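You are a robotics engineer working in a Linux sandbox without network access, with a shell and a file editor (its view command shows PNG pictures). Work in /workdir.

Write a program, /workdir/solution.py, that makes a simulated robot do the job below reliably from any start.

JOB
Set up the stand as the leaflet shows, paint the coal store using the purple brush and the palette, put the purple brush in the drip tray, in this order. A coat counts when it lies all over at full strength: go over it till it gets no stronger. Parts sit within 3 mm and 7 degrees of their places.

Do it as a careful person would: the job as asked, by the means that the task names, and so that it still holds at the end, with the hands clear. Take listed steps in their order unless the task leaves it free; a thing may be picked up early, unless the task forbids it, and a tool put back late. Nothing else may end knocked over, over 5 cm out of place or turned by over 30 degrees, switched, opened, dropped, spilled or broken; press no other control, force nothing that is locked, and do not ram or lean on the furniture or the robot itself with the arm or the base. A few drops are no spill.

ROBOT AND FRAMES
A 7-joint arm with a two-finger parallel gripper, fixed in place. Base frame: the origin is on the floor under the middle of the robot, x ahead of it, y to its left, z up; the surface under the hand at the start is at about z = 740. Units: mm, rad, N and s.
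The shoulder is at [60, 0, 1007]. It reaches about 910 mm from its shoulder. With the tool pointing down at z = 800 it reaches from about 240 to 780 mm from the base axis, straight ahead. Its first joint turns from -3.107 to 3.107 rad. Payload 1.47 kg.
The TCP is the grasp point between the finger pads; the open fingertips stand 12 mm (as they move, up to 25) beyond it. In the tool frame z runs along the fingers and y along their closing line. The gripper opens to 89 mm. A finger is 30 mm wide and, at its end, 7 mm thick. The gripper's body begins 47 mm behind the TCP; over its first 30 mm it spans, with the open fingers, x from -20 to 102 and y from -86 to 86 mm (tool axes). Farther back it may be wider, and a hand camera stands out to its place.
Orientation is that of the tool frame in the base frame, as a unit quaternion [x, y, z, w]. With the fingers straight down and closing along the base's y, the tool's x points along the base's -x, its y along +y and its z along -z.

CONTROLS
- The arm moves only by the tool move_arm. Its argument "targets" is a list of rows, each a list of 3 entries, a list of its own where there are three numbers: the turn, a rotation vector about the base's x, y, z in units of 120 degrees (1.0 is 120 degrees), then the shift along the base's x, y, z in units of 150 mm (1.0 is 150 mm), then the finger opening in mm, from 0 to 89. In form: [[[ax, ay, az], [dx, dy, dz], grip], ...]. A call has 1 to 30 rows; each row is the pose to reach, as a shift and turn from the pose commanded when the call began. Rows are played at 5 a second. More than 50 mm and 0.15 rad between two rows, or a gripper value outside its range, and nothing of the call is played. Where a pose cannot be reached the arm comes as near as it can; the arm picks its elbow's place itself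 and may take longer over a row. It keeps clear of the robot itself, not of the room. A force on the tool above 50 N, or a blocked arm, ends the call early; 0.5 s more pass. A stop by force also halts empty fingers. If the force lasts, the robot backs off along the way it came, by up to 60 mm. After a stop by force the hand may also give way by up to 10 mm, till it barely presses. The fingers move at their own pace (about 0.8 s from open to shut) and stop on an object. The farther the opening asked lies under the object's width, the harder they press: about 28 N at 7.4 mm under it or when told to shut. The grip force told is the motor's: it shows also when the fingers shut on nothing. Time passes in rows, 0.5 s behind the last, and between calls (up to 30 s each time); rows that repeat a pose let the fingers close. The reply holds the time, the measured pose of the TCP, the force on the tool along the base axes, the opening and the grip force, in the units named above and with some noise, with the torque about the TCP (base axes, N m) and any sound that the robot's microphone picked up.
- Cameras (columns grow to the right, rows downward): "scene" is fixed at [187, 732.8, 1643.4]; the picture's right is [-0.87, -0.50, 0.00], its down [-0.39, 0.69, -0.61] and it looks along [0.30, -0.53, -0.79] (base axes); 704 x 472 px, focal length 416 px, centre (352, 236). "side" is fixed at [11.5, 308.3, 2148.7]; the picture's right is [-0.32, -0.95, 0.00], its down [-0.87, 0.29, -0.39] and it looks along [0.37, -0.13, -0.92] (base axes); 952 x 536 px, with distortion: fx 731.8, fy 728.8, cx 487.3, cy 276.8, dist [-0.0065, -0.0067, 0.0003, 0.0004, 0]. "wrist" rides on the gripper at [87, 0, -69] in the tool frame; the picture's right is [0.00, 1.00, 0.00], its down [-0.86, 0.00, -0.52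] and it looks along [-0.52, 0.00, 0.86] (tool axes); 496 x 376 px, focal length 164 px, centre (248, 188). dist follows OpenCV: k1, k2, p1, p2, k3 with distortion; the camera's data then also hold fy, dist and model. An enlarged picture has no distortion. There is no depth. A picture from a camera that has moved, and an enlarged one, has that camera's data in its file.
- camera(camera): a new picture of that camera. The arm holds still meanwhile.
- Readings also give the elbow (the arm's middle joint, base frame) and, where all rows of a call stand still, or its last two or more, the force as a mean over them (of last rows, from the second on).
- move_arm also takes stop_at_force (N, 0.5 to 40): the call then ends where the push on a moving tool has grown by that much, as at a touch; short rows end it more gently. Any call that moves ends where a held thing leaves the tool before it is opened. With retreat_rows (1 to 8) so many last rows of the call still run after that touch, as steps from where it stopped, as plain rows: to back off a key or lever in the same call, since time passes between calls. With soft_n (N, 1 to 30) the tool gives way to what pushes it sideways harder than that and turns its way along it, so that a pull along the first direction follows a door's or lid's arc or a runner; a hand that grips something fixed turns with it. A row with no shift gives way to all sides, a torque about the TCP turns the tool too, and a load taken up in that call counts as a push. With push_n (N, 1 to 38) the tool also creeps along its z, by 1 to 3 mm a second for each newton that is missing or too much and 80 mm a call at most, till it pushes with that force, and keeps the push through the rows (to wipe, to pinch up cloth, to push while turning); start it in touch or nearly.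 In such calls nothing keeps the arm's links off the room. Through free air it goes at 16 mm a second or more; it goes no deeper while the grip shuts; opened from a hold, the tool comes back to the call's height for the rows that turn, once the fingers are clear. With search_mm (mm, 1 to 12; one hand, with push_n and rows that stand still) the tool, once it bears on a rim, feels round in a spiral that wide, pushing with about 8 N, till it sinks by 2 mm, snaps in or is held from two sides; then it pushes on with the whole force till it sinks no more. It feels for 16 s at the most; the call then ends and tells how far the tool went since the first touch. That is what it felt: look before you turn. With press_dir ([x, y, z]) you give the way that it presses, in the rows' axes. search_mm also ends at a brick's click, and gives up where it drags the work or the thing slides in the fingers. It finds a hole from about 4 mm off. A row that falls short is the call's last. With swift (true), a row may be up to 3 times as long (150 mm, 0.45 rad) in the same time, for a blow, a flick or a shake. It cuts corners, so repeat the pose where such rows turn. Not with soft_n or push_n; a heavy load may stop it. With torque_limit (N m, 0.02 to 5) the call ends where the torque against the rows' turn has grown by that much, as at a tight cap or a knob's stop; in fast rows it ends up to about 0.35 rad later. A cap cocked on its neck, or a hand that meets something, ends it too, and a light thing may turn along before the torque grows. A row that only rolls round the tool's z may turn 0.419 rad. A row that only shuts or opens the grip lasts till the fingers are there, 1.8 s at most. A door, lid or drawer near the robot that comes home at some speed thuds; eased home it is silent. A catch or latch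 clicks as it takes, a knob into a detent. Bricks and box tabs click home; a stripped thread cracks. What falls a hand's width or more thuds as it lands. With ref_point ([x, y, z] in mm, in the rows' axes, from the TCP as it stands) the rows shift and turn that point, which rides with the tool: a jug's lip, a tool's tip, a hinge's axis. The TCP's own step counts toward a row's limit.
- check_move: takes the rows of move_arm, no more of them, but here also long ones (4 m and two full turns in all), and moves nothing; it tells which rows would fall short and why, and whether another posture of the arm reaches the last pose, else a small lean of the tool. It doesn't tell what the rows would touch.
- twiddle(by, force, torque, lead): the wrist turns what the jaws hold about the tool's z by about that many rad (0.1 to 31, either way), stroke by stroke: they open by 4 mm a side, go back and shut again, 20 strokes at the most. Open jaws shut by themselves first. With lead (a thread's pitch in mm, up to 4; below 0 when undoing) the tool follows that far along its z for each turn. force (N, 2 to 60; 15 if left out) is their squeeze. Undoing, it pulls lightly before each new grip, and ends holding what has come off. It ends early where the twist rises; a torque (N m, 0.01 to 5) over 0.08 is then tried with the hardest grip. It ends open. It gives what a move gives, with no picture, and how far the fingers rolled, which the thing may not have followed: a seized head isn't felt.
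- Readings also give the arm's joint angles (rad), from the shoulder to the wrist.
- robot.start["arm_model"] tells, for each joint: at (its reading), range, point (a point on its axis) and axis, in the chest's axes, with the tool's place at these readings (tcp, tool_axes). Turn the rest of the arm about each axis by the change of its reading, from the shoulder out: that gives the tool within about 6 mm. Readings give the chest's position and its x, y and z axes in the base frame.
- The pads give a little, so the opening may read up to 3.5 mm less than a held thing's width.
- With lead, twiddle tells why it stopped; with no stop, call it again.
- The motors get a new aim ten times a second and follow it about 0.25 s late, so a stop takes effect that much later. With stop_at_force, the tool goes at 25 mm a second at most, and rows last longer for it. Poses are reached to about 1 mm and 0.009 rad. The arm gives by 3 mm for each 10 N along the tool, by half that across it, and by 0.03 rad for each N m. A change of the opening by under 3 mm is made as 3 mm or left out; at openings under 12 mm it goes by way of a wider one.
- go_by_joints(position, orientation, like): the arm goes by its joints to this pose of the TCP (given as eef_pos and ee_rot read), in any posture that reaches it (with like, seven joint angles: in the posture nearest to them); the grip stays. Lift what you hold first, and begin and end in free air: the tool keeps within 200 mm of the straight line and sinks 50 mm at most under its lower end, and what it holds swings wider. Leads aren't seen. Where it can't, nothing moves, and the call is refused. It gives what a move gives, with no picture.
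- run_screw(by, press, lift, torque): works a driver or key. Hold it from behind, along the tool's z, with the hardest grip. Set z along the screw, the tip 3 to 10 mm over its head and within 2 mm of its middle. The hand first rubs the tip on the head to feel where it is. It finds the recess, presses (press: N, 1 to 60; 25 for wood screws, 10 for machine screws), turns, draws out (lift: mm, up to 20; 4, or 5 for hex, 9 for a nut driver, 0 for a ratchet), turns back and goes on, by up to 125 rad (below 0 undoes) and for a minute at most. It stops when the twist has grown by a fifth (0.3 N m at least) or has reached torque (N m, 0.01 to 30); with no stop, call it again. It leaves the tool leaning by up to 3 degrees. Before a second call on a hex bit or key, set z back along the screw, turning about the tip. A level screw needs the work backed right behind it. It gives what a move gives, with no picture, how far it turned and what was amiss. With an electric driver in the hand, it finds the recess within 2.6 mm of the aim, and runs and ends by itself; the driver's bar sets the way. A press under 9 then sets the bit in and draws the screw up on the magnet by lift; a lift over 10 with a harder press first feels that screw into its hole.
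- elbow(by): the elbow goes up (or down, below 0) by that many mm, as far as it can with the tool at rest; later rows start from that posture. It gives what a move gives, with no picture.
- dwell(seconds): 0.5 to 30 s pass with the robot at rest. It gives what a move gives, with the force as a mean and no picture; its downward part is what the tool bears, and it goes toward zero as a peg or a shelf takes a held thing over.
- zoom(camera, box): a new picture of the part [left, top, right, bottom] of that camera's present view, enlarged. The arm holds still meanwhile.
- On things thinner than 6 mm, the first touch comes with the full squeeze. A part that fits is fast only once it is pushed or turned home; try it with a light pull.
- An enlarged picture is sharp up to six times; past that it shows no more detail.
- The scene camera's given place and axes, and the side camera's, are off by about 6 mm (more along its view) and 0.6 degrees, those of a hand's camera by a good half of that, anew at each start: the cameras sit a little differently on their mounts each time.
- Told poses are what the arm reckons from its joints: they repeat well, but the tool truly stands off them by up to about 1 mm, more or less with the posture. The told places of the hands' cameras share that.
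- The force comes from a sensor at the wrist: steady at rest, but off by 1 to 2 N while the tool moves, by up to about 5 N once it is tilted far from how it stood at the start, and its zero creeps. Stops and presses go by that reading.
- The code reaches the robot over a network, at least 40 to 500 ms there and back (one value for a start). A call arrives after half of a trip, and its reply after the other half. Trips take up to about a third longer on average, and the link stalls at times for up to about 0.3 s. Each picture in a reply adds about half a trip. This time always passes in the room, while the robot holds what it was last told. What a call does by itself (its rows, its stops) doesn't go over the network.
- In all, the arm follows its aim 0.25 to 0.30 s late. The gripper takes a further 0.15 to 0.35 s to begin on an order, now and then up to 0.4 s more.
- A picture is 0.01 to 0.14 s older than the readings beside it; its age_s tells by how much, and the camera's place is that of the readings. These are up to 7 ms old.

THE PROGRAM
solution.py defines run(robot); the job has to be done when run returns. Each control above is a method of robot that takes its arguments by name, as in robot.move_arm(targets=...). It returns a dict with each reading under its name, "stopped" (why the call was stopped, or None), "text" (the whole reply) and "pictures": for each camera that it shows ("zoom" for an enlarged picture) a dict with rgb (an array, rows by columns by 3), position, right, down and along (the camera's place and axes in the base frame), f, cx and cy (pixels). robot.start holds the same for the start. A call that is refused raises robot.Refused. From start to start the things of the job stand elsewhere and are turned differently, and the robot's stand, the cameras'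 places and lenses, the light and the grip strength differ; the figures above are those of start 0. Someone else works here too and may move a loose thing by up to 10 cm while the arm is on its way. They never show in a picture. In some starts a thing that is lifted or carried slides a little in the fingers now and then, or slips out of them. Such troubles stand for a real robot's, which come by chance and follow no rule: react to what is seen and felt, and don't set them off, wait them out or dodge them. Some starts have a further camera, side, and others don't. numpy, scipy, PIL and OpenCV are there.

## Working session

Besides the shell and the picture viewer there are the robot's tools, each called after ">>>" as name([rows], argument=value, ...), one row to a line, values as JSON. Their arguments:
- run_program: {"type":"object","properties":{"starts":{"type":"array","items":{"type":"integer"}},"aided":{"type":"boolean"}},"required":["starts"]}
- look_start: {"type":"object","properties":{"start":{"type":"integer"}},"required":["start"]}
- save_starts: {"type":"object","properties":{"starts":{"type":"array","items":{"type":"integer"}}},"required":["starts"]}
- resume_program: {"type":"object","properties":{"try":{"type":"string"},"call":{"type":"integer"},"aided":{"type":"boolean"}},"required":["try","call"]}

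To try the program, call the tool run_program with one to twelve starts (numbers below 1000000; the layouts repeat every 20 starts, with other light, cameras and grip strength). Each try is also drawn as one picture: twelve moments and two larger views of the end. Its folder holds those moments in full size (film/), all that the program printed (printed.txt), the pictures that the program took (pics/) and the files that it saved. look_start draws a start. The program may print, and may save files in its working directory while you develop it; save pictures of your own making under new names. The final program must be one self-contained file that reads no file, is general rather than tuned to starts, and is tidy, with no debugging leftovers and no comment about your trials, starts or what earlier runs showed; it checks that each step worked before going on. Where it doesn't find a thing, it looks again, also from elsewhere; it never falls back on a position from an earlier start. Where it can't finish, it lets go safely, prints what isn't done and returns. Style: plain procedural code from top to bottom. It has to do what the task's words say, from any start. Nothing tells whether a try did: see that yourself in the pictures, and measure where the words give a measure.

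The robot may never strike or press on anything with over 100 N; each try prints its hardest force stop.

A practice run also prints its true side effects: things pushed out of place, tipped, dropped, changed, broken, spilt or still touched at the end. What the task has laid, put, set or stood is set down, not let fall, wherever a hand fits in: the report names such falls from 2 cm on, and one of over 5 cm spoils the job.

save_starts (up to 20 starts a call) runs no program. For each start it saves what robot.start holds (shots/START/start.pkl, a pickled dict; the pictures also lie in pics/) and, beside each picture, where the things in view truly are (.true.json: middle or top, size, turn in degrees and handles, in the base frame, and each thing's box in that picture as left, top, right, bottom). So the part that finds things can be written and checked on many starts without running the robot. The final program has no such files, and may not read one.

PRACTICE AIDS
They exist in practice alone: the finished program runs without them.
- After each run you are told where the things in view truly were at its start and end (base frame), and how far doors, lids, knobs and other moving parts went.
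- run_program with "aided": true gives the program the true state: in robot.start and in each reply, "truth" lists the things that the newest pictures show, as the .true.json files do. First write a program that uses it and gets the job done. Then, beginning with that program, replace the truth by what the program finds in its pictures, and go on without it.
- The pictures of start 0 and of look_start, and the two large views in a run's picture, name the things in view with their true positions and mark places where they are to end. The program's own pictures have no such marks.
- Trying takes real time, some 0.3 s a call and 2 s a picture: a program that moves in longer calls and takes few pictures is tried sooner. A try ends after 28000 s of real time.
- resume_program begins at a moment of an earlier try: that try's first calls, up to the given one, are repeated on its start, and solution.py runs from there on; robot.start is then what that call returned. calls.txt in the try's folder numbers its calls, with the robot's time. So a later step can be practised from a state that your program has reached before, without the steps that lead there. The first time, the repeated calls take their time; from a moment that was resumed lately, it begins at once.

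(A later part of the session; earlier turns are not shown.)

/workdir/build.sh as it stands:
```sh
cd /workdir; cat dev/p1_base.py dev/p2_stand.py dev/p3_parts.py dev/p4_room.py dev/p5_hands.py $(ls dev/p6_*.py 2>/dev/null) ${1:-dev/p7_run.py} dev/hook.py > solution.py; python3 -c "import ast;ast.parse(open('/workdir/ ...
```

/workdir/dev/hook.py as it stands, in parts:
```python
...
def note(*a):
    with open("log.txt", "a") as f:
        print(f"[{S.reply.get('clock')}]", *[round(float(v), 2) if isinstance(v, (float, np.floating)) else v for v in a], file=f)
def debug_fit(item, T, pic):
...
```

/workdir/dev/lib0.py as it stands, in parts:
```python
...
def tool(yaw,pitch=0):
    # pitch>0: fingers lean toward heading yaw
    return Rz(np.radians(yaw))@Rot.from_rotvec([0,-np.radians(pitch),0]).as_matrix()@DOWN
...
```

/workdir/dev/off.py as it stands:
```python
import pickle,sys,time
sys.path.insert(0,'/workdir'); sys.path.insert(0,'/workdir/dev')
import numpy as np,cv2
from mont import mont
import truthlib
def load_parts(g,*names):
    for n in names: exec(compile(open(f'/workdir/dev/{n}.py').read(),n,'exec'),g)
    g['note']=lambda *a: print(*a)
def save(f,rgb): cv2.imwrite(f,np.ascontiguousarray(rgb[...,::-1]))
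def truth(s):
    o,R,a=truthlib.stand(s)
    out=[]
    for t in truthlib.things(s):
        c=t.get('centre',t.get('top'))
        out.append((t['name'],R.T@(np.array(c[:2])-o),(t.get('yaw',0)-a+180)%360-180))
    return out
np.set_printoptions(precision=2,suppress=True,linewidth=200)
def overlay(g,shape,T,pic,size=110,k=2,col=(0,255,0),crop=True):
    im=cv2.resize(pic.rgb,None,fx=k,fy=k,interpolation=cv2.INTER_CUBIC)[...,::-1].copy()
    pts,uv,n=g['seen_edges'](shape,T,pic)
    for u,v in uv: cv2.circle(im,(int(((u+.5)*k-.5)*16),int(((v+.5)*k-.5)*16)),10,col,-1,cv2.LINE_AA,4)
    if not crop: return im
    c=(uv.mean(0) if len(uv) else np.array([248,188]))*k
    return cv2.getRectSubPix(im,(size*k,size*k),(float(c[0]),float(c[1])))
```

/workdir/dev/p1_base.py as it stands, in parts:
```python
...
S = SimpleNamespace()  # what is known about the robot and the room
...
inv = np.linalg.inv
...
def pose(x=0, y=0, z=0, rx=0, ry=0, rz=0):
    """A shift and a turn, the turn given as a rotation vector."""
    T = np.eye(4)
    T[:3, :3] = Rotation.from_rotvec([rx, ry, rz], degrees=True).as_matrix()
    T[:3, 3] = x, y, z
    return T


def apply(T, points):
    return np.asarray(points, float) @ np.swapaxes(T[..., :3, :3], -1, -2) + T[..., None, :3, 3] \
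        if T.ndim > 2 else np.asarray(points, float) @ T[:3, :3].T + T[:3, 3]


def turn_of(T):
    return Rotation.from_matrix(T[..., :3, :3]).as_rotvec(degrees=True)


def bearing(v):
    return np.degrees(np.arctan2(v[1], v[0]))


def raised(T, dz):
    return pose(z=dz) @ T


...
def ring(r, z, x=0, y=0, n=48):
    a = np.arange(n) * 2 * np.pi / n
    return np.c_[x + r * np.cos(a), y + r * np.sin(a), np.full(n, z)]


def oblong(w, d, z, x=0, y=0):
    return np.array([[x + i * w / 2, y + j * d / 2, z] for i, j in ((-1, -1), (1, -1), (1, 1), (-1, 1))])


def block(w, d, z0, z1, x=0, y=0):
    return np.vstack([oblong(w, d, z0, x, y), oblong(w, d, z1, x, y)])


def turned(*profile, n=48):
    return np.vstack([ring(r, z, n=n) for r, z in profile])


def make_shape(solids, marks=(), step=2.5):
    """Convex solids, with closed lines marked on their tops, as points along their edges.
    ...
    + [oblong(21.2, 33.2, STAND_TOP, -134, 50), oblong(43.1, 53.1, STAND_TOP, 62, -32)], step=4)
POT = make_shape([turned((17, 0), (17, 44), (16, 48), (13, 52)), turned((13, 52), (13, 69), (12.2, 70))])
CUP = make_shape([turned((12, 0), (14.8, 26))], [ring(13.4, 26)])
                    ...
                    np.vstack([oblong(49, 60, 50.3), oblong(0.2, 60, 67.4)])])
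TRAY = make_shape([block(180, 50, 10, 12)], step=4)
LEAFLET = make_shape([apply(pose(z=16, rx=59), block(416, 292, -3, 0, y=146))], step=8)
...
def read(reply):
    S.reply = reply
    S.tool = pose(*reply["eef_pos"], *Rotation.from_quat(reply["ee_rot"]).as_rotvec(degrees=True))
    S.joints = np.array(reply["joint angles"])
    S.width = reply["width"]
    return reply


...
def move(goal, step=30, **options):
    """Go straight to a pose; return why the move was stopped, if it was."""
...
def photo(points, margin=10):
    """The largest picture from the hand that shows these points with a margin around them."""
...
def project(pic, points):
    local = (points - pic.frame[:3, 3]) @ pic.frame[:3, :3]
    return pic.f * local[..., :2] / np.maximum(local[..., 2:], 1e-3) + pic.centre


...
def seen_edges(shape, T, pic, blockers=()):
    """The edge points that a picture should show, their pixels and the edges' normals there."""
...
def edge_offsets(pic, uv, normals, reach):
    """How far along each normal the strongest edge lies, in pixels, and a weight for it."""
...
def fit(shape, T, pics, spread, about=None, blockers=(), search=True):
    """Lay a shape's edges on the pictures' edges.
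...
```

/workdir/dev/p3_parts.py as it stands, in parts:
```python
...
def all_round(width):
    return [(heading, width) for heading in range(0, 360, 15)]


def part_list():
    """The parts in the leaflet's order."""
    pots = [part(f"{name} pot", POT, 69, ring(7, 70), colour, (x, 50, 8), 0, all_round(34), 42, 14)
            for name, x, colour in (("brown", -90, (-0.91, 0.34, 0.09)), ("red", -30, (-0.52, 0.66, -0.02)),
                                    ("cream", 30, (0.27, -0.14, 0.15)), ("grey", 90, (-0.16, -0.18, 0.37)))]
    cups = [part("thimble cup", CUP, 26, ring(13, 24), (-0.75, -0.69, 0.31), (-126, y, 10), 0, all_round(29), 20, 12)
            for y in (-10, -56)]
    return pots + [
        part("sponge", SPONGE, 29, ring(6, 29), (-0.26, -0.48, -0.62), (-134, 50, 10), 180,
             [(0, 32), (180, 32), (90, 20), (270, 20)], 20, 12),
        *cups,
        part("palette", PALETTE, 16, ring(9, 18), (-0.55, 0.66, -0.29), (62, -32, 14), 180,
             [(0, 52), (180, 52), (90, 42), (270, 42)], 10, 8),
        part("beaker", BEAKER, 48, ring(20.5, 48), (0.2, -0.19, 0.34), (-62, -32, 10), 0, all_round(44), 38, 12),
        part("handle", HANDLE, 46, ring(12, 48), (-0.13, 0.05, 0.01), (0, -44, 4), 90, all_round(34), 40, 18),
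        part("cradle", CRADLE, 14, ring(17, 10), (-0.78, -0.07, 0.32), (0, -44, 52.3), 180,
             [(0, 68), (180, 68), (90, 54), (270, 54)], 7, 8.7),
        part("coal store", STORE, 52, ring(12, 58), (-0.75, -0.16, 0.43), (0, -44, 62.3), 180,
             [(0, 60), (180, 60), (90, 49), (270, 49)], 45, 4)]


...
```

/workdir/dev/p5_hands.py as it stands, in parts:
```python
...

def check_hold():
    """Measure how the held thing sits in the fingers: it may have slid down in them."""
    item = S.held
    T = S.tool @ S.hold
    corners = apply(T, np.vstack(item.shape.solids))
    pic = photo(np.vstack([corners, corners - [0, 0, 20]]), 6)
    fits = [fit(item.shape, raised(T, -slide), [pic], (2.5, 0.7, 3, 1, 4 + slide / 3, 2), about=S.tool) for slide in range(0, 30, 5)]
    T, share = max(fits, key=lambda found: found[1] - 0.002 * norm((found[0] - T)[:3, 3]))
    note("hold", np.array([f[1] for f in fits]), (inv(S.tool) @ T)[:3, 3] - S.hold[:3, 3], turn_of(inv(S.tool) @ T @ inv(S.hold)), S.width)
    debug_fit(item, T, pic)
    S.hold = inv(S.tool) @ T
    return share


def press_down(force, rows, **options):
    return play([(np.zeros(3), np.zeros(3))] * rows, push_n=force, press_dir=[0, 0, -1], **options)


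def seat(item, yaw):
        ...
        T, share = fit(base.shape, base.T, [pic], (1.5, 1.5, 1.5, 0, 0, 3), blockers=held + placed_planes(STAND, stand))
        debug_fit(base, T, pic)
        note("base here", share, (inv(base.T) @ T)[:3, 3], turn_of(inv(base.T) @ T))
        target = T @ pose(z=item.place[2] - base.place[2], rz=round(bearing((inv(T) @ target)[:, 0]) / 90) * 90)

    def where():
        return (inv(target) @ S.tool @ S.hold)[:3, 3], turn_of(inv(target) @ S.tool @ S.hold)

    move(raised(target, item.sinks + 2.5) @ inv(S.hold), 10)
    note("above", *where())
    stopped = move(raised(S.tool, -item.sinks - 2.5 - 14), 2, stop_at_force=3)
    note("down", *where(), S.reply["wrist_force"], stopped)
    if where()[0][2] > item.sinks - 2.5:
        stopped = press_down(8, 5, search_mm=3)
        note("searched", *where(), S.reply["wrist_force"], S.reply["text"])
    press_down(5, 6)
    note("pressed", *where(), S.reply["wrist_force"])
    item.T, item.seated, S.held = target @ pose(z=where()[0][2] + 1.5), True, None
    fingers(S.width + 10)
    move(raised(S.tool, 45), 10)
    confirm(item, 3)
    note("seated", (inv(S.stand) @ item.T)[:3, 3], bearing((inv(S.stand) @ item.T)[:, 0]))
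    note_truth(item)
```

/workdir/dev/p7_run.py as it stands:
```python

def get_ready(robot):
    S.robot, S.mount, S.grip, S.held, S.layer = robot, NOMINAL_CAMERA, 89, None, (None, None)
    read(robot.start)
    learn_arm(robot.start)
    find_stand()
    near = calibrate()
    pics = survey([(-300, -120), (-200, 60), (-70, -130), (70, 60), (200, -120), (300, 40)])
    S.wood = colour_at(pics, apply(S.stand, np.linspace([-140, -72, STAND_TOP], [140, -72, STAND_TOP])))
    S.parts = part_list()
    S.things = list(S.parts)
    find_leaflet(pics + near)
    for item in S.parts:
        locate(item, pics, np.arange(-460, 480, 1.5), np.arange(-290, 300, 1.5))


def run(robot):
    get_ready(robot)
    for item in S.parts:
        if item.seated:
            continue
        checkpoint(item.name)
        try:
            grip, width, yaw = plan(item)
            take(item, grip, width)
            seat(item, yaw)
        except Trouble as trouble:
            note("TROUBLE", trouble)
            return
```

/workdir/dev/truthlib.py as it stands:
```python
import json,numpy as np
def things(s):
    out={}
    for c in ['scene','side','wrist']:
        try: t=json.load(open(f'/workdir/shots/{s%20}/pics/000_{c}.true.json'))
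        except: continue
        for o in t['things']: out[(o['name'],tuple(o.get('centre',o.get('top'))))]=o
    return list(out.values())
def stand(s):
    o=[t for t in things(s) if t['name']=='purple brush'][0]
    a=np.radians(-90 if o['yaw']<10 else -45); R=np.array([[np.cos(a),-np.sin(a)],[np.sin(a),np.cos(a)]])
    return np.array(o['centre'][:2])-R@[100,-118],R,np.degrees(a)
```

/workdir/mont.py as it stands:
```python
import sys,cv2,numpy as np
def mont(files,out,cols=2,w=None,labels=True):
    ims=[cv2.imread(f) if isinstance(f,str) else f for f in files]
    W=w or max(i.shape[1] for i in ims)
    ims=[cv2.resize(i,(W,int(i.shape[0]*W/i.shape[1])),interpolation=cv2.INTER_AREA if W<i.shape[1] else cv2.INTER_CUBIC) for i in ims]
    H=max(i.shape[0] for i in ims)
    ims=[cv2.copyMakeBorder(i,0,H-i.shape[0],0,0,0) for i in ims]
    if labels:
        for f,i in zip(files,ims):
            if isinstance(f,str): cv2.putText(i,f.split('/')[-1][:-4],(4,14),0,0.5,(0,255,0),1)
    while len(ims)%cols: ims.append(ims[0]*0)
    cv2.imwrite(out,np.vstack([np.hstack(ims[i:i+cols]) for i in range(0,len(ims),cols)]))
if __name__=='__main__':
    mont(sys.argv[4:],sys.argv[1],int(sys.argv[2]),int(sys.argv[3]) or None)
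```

View /workdir/sv/m.png

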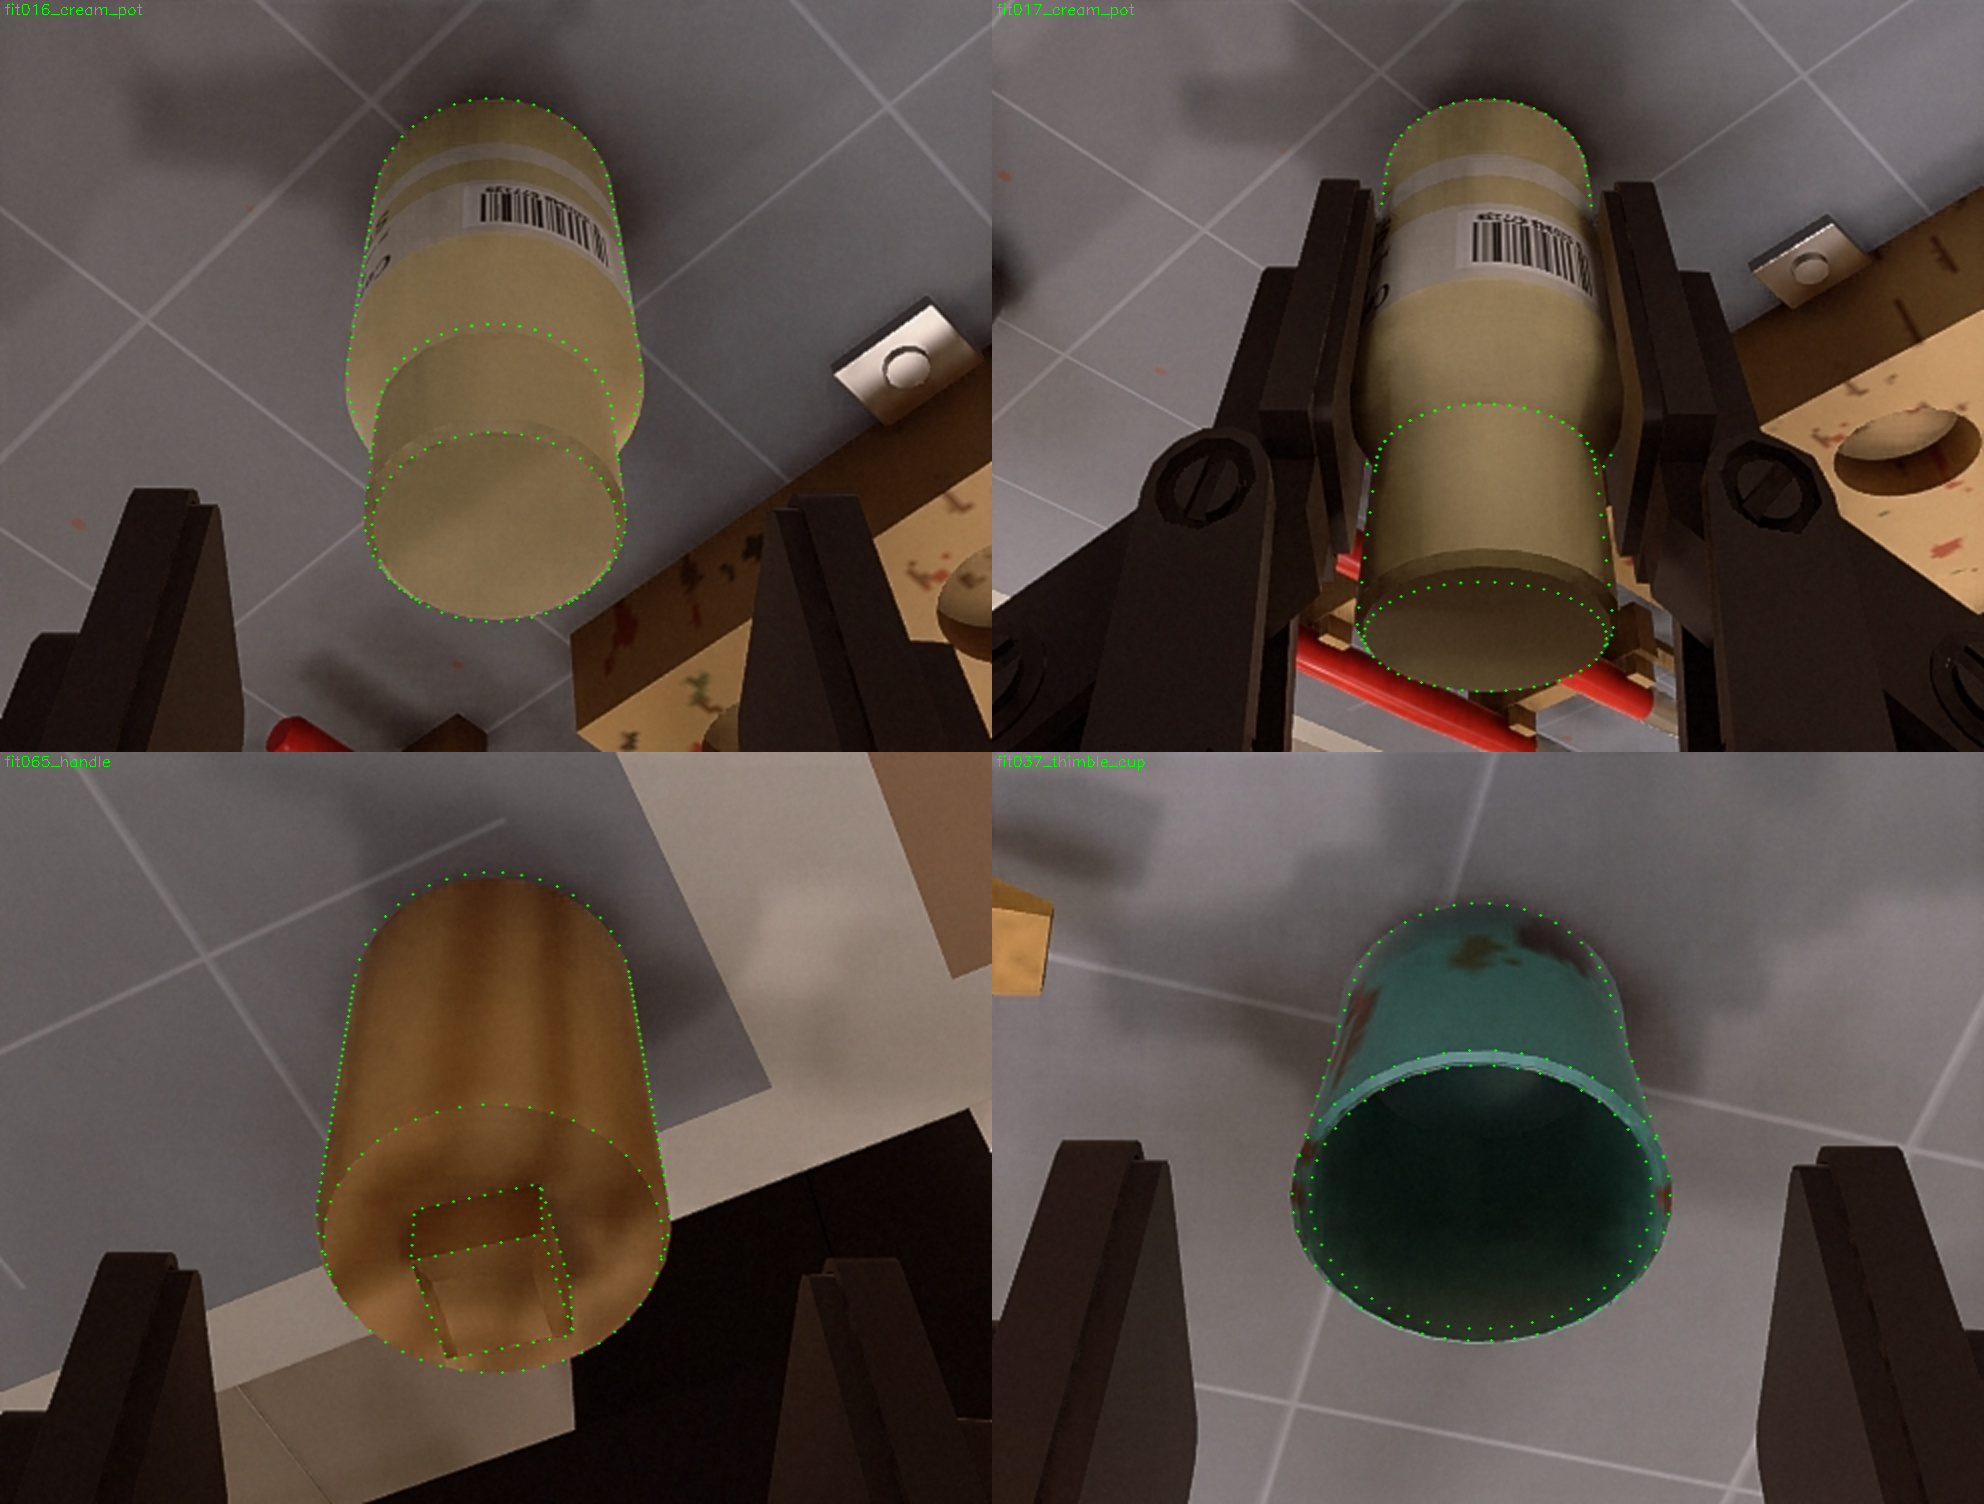

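```bash
cd /workdir && cat > dev/t_shape.py <<'E'
from off import *
import glob
from scipy.spatial import cKDTree
load_parts(globals(),'p1_base','p2_stand','p3_parts')
def bevel(w,d,z0,z1,c0,c1):
    return np.vstack([oblong(w-2*c0,d-2*c0,z0),block(w,d,z0+c0,z1-c1),oblong(w-2*c1,d-2*c1,z1)])
M={
'pot':(dict(c0=1.5,r=17,z1=44,r2=16,z2=48,r3=13,z3=52,rc=13,c1=1.5,top=70),
   lambda c0,r,z1,r2,z2,r3,z3,rc,c1,top: make_shape([turned((r-c0,0),(r,c0),(r,z1),(r2,z2),(r3,z3)),turned((rc,z3),(rc,top-c1),(rc-c1,top))])),
'cup':(dict(r0=12,r1=14.8,top=26,ri=13.5), lambda r0,r1,top,ri: make_shape([turned((r0,0),(r1,top))],[ring(ri,top)])),
'beaker':(dict(c0=1,r=22,top=48,ri=19,c1=0.5), lambda c0,r,top,ri,c1: make_shape([turned((r-c0,0),(r,c0),(r,top-c1),(r-c1,top))],[ring(ri,top)])),
'sponge':(dict(w=20,d=32,top=30,c0=1.5,c1=1.5), lambda w,d,top,c0,c1: make_shape([bevel(w,d,0,top,c0,c1)])),
'handle':(dict(c0=1.5,r=17,z1=45,r1=16,top=48,p=12,pt=57,c1=1.5), lambda c0,r,z1,r1,top,p,pt,c1: make_shape([turned((r-c0,0),(r,c0),(r,z1),(r1,top)),np.vstack([block(p,p,top,pt-c1),oblong(p-2*c1,p-2*c1,pt)])],step=1.5)),
'palette':(dict(w=42,d=52,top=16,c0=1.5,r=12.9,zb=18), lambda w,d,top,c0,r,zb: make_shape([np.vstack([oblong(w-2*c0,d-2*c0,0),block(w,d,c0,top)])],[ring(r,zb)])),
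'cradle':(dict(w=54,d=68,top=14,wi=47.4,di=61.4,h=13,zf=10), lambda w,d,top,wi,di,h,zf: make_shape([block(w,d,0,top)],[oblong(wi,di,top),oblong(h,h,zf)])),
'store':(dict(w0=46,d0=58,z0=7,w=44,d=57,we=49,de=60,ze=50.3,zr=67.4), lambda w0,d0,z0,w,d,we,de,ze,zr: make_shape([block(w0,d0,0,z0),block(w,d,z0,ze),np.vstack([oblong(we,de,ze),oblong(.2,de,zr)])])),
}
def groups(key):
    G=[]
    for run in sorted(glob.glob('/workdir/runs/01[2-9]_*')):
        ds=[pickle.load(open(f,'rb')) for f in sorted(glob.glob(run+'/fit*.pkl'))]
        for a,b,c in zip(ds,ds[1:],ds[2:]):
            if key in a['name'] and a['name']==b['name']==c['name'] and not a['held'] and not b['held'] and c['held']:
                T=b['T'].copy(); T[2,3]=b['stand'][2,3]; G.append([T,[a['pic'],b['pic']],0])
                if key!='sponge': G.append([b['T']@pose(z=0),[c['pic']],1]); G[-1][0][:3,3]=c['T'][:3,3]; G[-1][0][:3,:3]=pose(rz=bearing(c['T'][:,0]))[:3,:3]
    return G
if __name__=='__main__':
  for key in sys.argv[1:]:
    p0,f=M[key]; names=list(p0); p=np.array(list(p0.values()),float); P0=p.copy(); G=groups(key)
    for reach in (6,5,4,4,3,3,2,2,2):
        sh=f(*p); tree=cKDTree(sh.edges[:,:3]); D=[]
        for k in range(len(p)):
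            e=f(*(p+0.01*np.eye(len(p))[k])).edges[:,:3]; d,i=cKDTree(e).query(sh.edges[:,:3]); D.append(np.where(d[:,None]<0.03,e[i]-sh.edges[:,:3],0))
        rows=[];off=[];W=[]
        for g,(T,pics,held) in enumerate(G):
            for pic in pics:
                pts,uv,n=seen_edges(sh,T,pic); o,w=edge_offsets(pic,uv,n,reach); loc=apply(inv(T),pts); i=tree.query(loc)[1]
                J=np.zeros((len(pts),len(p)+4*len(G)))
                for k in range(len(p)): J[:,k]=((project(pic,apply(T,loc+D[k][i]))-uv)*n).sum(1)/0.01
                for k,dx in enumerate([pose(x=.01),pose(y=.01),pose(z=.01),pose(rz=.01)]): J[:,len(p)+4*g+k]=((project(pic,apply(T@dx,loc))-uv)*n).sum(1)/0.01
                rows.append(J);off.append(o);W.append(w)
        J=np.vstack(rows);off=np.concatenate(off);W=np.concatenate(W)
        pri=np.r_[[2000 if n in('top','pt') else 20 for n in names],np.concatenate([[1,1,1 if h else 300,1 if key in('sponge','handle','palette','cradle','store') else 1e6] for _,_,h in G])]
        x0=np.r_[p-P0,np.concatenate([[0,0,0 if h else T[2,3]-740,0] for T,_,h in G])]; dx=np.zeros(J.shape[1])
        for _ in range(8):
            w=W/(1+((off-J@dx)/(0.3*reach))**2); dx=np.linalg.solve(J.T*w@J+np.diag(pri),J.T*w@off-pri*x0)
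        p=p+dx[:len(p)]
        for g in range(len(G)): a=dx[len(p)+4*g:][:4]; G[g][0]=G[g][0]@pose(*a[:3],rz=a[3])
    print(key,len(G),{n:round(v,2) for n,v in zip(names,p)},'share',np.mean(W*(abs(off-J@dx)<1.2)).round(2),'z',np.array([T[2,3]-740 for T,_,h in G if not h]))
    sh=f(*p); mont([overlay(globals(),sh,T,pic,crop=False) for T,pics,h in G[-4:] for pic in pics[-1:]],f'/workdir/sv/shape_{key}.png',2,992)
E
cd dev && time python3 t_shape.py pot cup beaker sponge handle palette cradle store
```

```text
pot 32 {'c0': np.float64(1.24), 'r': np.float64(17.06), 'z1': np.float64(45.52), 'r2': np.float64(16.0), 'z2': np.float64(48.0), 'r3': np.float64(13.02), 'z3': np.float64(53.86), 'rc': np.float64(13.02), 'c1': np.float64(1.01), 'top': np.float64(69.97)} share 0.78 z [-0.   -0.02  0.02  0.06 -0.05 -0.06 -0.03 -0.03 -0.   -0.05  0.09  0.02 -0.    0.01  0.03  0.01]
cup 8 {'r0': np.float64(12.7), 'r1': np.float64(14.79), 'top': np.float64(26.0), 'ri': np.float64(14.83)} share 0.65 z [-0.04 -0.02 -0.06  0.06]
beaker 2 {'c0': np.float64(1.25), 'r': np.float64(22.06), 'top': np.float64(47.99), 'ri': np.float64(18.97), 'c1': np.float64(0.0)} share 0.93 z [-0.04]
sponge 2 {'w': np.float64(20.12), 'd': np.float64(32.13), 'top': np.float64(29.99), 'c0': np.float64(1.5), 'c1': np.float64(1.63)} share 0.88 z [ 0.03 -0.07]
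handle 2 {'c0': np.float64(1.44), 'r': np.float64(16.98), 'z1': np.float64(45.13), 'r1': np.float64(15.99), 'top': np.float64(48.0), 'p': np.float64(12.0), 'pt': np.float64(57.0), 'c1': np.float64(1.56)} share 0.81 z [0.05]
palette 4 {'w': np.float64(42.06), 'd': np.float64(52.11), 'top': np.float64(16.01), 'c0': np.float64(1.3), 'r': np.float64(12.92), 'zb': np.float64(17.97)} share 0.73 z [0.02 0.06]
cradle 2 {'w': np.float64(53.4), 'd': np.float64(67.94), 'top': np.float64(13.99), 'wi': np.float64(47.01), 'di': np.float64(61.31), 'h': np.float64(13.03), 'zf': np.float64(10.01)} share 0.9 z [0.01]
store 2 {'w0': np.float64(45.78), 'd0': np.float64(58.04), 'z0': np.float64(7.55), 'w': np.float64(43.91), 'd': np.float64(58.34), 'we': np.float64(49.13), 'de': np.float64(59.96), 'ze': np.float64(50.05), 'zr': np.float64(67.3)} share 0.68 z [0.03]
real	0m25.905s
user	0m28.318s
sys	0m0.477s
```

```bash
cd /workdir && python3 - <<'E'
import cv2
from mont import mont
a=cv2.imread('sv/shape_pot.png'); b=cv2.imread('sv/shape_cup.png'); c=cv2.imread('sv/shape_store.png')
mont([a[:752,:992],a[:752,992:],b[:752,:992],c[:752,:992]],'sv/m.png',2,992)
E
```

```text
(no output)
```

View /workdir/sv/m.png

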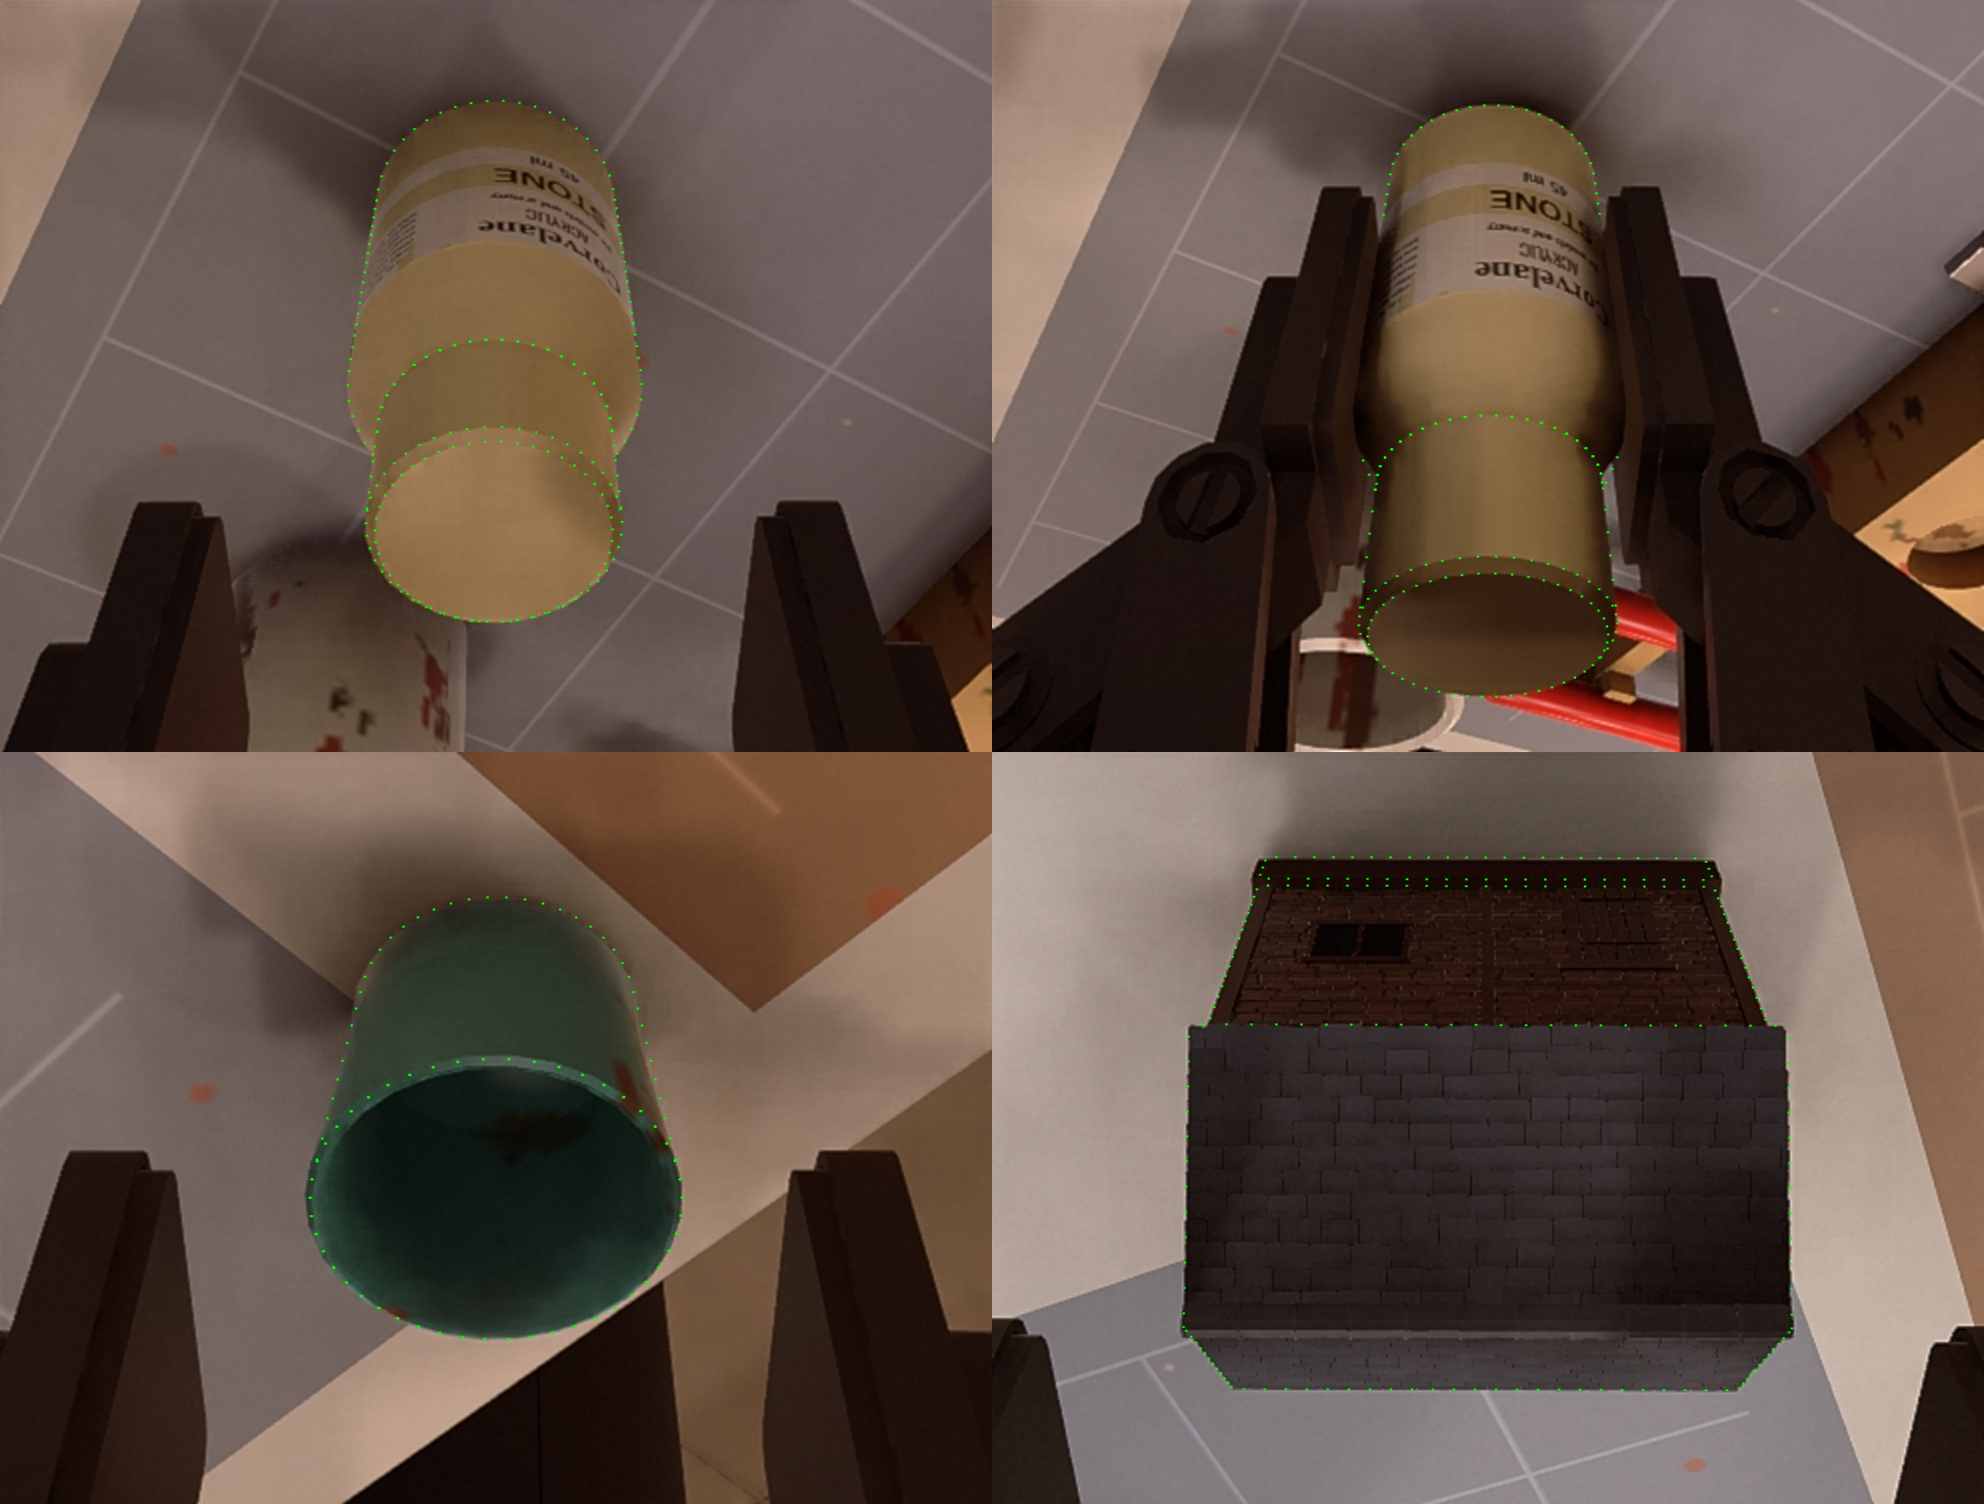

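```bash
cd /workdir/dev && sed -i "s/dict(r0=12,r1=14.8,top=26,ri=13.5)/dict(r0=12.5,r1=15,top=26,ri=13.9)/; s/for reach in (6,5,4,4,3,3,2,2,2)/for reach in (3,3,2,2,2,2)/" t_shape.py && python3 t_shape.py cup | sed 's/np.float64//g'
cd /workdir && python3 - <<'E'
s=open('dev/p1_base.py').read()
a=s.index('POT = make_shape'); b=s.index('TRAY = make_shape')
s=s[:a]+'''POT = make_shape([turned((15.7, 0), (17, 1.3), (17, 45.5), (13, 54)), turned((13, 54), (13, 69), (12, 70))])
CUP = make_shape([turned((12.6, 0), (15, 26))], [ring(13.9, 26)])
BEAKER = make_shape([turned((20.7, 0), (22, 1.3), (22, 48))], [ring(19, 48)])
SPONGE = make_shape([bevelled(20, 32, 0, 30, 1.5, 1.5)])
HANDLE = make_shape([turned((15.5, 0), (17, 1.5), (17, 45), (16, 48)), bevelled(12, 12, 48, 57, 0, 1.5)], step=1.5)
PALETTE = make_shape([bevelled(42, 52, 0, 16, 1.3, 0)], [ring(12.9, 18)])
CRADLE = make_shape([block(53.6, 68, 0, 14)], [oblong(47.2, 61.4, 14), oblong(13, 13, 10)])
STORE = make_shape([block(46, 58, 0, 7.3), block(44, 58, 7.3, 50), np.vstack([oblong(49, 60, 50), oblong(0.2, 60, 67.3)])])
'''+s[b:]
s=s.replace('''def turned(''','''def bevelled(w, d, z0, z1, below, above):
    return np.vstack([oblong(w - 2 * below, d - 2 * below, z0), block(w, d, z0 + below, z1 - above),
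                      oblong(w - 2 * above, d - 2 * above, z1)])


def turned(''')
open('dev/p1_base.py','w').write(s)
s=open('dev/p3_parts.py').read()
s=s.replace("(-126, y, 10), 0, all_round(29), 20, 12)","(-126, y, 14), 0, all_round(29), 20, 8)")
s=s.replace("(62, -32, 14), 180,","(62, -32, 16), 180,").replace("(270, 42)], 10, 8)","(270, 42)], 10, 6)")
s=s.replace("(0, -44, 4), 90, all_round(34), 40, 18)","(0, -44, 5), 90, all_round(34), 40, 17)")
s=s.replace("(0, -44, 52.3)","(0, -44, 53)").replace("7, 8.7)","7, 9)").replace("(0, -44, 62.3)","(0, -44, 63)")
open('dev/p3_parts.py','w').write(s)

s=open('dev/p5_hands.py').read()
a=s.index('def check_hold'); b=s.index('def press_down')
s=s[:a]+'''def check_hold():
    """Measure how the held thing sits in the fingers: it may have slid down in them."""
    item = S.held
    T = S.tool @ S.hold
    corners = apply(T, np.vstack(item.shape.solids))
    pic = photo(np.vstack([corners, corners - [0, 0, 20]]), 6)
    T, share = fit(item.shape, T, [pic], (0.6, 0.3, 0.6, 0, 0.3, 1), about=S.tool)
    note("hold", share, (inv(S.tool) @ T)[:3, 3] - S.hold[:3, 3], turn_of(inv(S.tool) @ T @ inv(S.hold)), S.width)
    debug_fit(item, T, pic)
    return share


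'''+s[b:]
a=s.index('    move(raised(target, item.sinks + 2.5)'); b=s.index('    item.T, item.seated, S.held')
s=s[:a]+'''    def touch(dx, dy):
        aim = raised(target, item.sinks + 1) @ inv(S.hold)
        aim[:3, 3] += (S.tool @ pose(dx, dy))[:3, 3] - S.tool[:3, 3]
        move(raised(aim, 1.5), 10)
        move(aim, 10)
        stopped = move(raised(S.tool, -5), 0.6, stop_at_force=1)
        d = (inv(S.tool) @ target @ inv(S.hold))[:3, 3]
        note("touch", (dx, dy), "at", -d[:2], "under rim", item.sinks - d[2], bool(stopped))

    for d in (-1.6, -1.2, -0.8, -0.4, 0, 0.4, 0.8, 1.2, 1.6):
        touch(d, 0)
    for d in (-1.6, -1.2, -0.8, -0.4, 0.4, 0.8, 1.2, 1.6):
        touch(0, d)
    check_hold()
    move(raised(target, item.sinks + 1) @ inv(S.hold), 10)
    for k in range(6):
        z = S.tool[2, 3]
        press_down(3, 10, soft_n=1)
        note("pressed", *where(), S.reply["wrist_force"], S.reply["wrist_torque"], S.reply["stopped"])
        if z - S.tool[2, 3] < 0.3:
            break
    if where()[0][2] > item.sinks - 2.5:
        stopped = press_down(8, 5, search_mm=3)
        note("searched", *where(), S.reply["wrist_force"], stopped)
'''+s[b:]
s=s.replace("where()[0][2] + 1.5","where()[0][2] + 0.5")
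open('dev/p5_hands.py','w').write(s)
s=open('dev/p7_run.py').read()
s=s.replace("if item.seated:","if item.seated or item.name in ('red pot', 'grey pot') or item is S.parts[6]:")
open('dev/p7_run.py','w').write(s)
E
sh build.sh
```

```text
cup 8 {'r0': (12.54), 'r1': (14.85), 'top': (25.99), 'ri': (14.84)} share 0.64 z [-0.05 -0.02 -0.06  0.06]
```

>>> run_program(starts=[12], aided=true)

```text
start 12: the program ran to its end; ended at 1226 s after 724 calls; force stops 0; side effects: none; picture: runs/016_start12/film.png
truly, at the start (base frame, mm): stubby brown paint pot middle [285.0, 454.0, 775.0], turned 169.0 degrees; stubby red paint pot middle [277.0, 328.0, 775.0], turned -80.0 degrees; stubby cream paint pot middle [463.0, 487.0, 775.0], turned -147.0 degrees; stubby grey paint pot middle [363.0, 543.0, 775.0], turned 83.0 degrees; thimble cup middle [554.0, 70.0, 753.0], turned -120.0 degrees; thimble cup middle [366.0, 54.0, 753.0], turned -1.0 degrees; brush washing beaker middle [502.0, 559.0, 764.0], turned 87.0 degrees; dabbing sponge middle [300.0, 544.0, 755.0], turned 72.0 degrees; wooden painting handle middle [292.0, -19.0, 768.0], turned 168.0 degrees; model cradle middle [476.0, -40.0, 747.0], turned 164.0 degrees; coal store middle [651.0, -18.0, 774.0], turned 158.0 degrees; palette middle [395.0, -38.0, 749.0], turned -101.0 degrees; red round brush middle [332.0, 372.0, 756.0], turned 1.0 degrees; red round brush middle [374.0, 372.0, 756.0], turned 1.0 degrees; purple brush middle [374.0, 166.0, 756.0], turned 1.0 degrees; drip tray top [290.0, 189.0, 744.0], turned -94.0 degrees
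truly, at the end (base frame, mm): stubby brown paint pot middle [542.0, 355.0, 783.0], turned 154.0 degrees; stubby red paint pot middle [277.0, 328.0, 775.0], turned -80.0 degrees; stubby cream paint pot middle [542.0, 235.0, 783.0], turned -132.0 degrees; stubby grey paint pot middle [363.0, 543.0, 775.0], turned 83.0 degrees; thimble cup middle [554.0, 70.0, 753.0], turned -120.0 degrees; thimble cup middle [482.0, 391.0, 767.0], turned -17.0 degrees; brush washing beaker middle [460.0, 327.0, 776.0], turned 43.0 degrees; dabbing sponge middle [542.0, 399.0, 769.0], turned 90.0 degrees; wooden painting handle middle [448.0, 265.0, 773.0], turned -89.0 degrees; model cradle middle [448.0, 265.0, 800.0], turned -89.0 degrees; coal store middle [448.0, 265.0, 837.0], turned -89.0 degrees; palette middle [460.0, 203.0, 765.0], turned -90.0 degrees; red round brush middle [332.0, 372.0, 756.0], turned 1.0 degrees; red round brush middle [374.0, 372.0, 756.0], turned 1.0 degrees; purple brush middle [374.0, 166.0, 756.0], turned 1.0 degrees; drip tray top [290.0, 189.0, 744.0], turned -94.0 degrees
```

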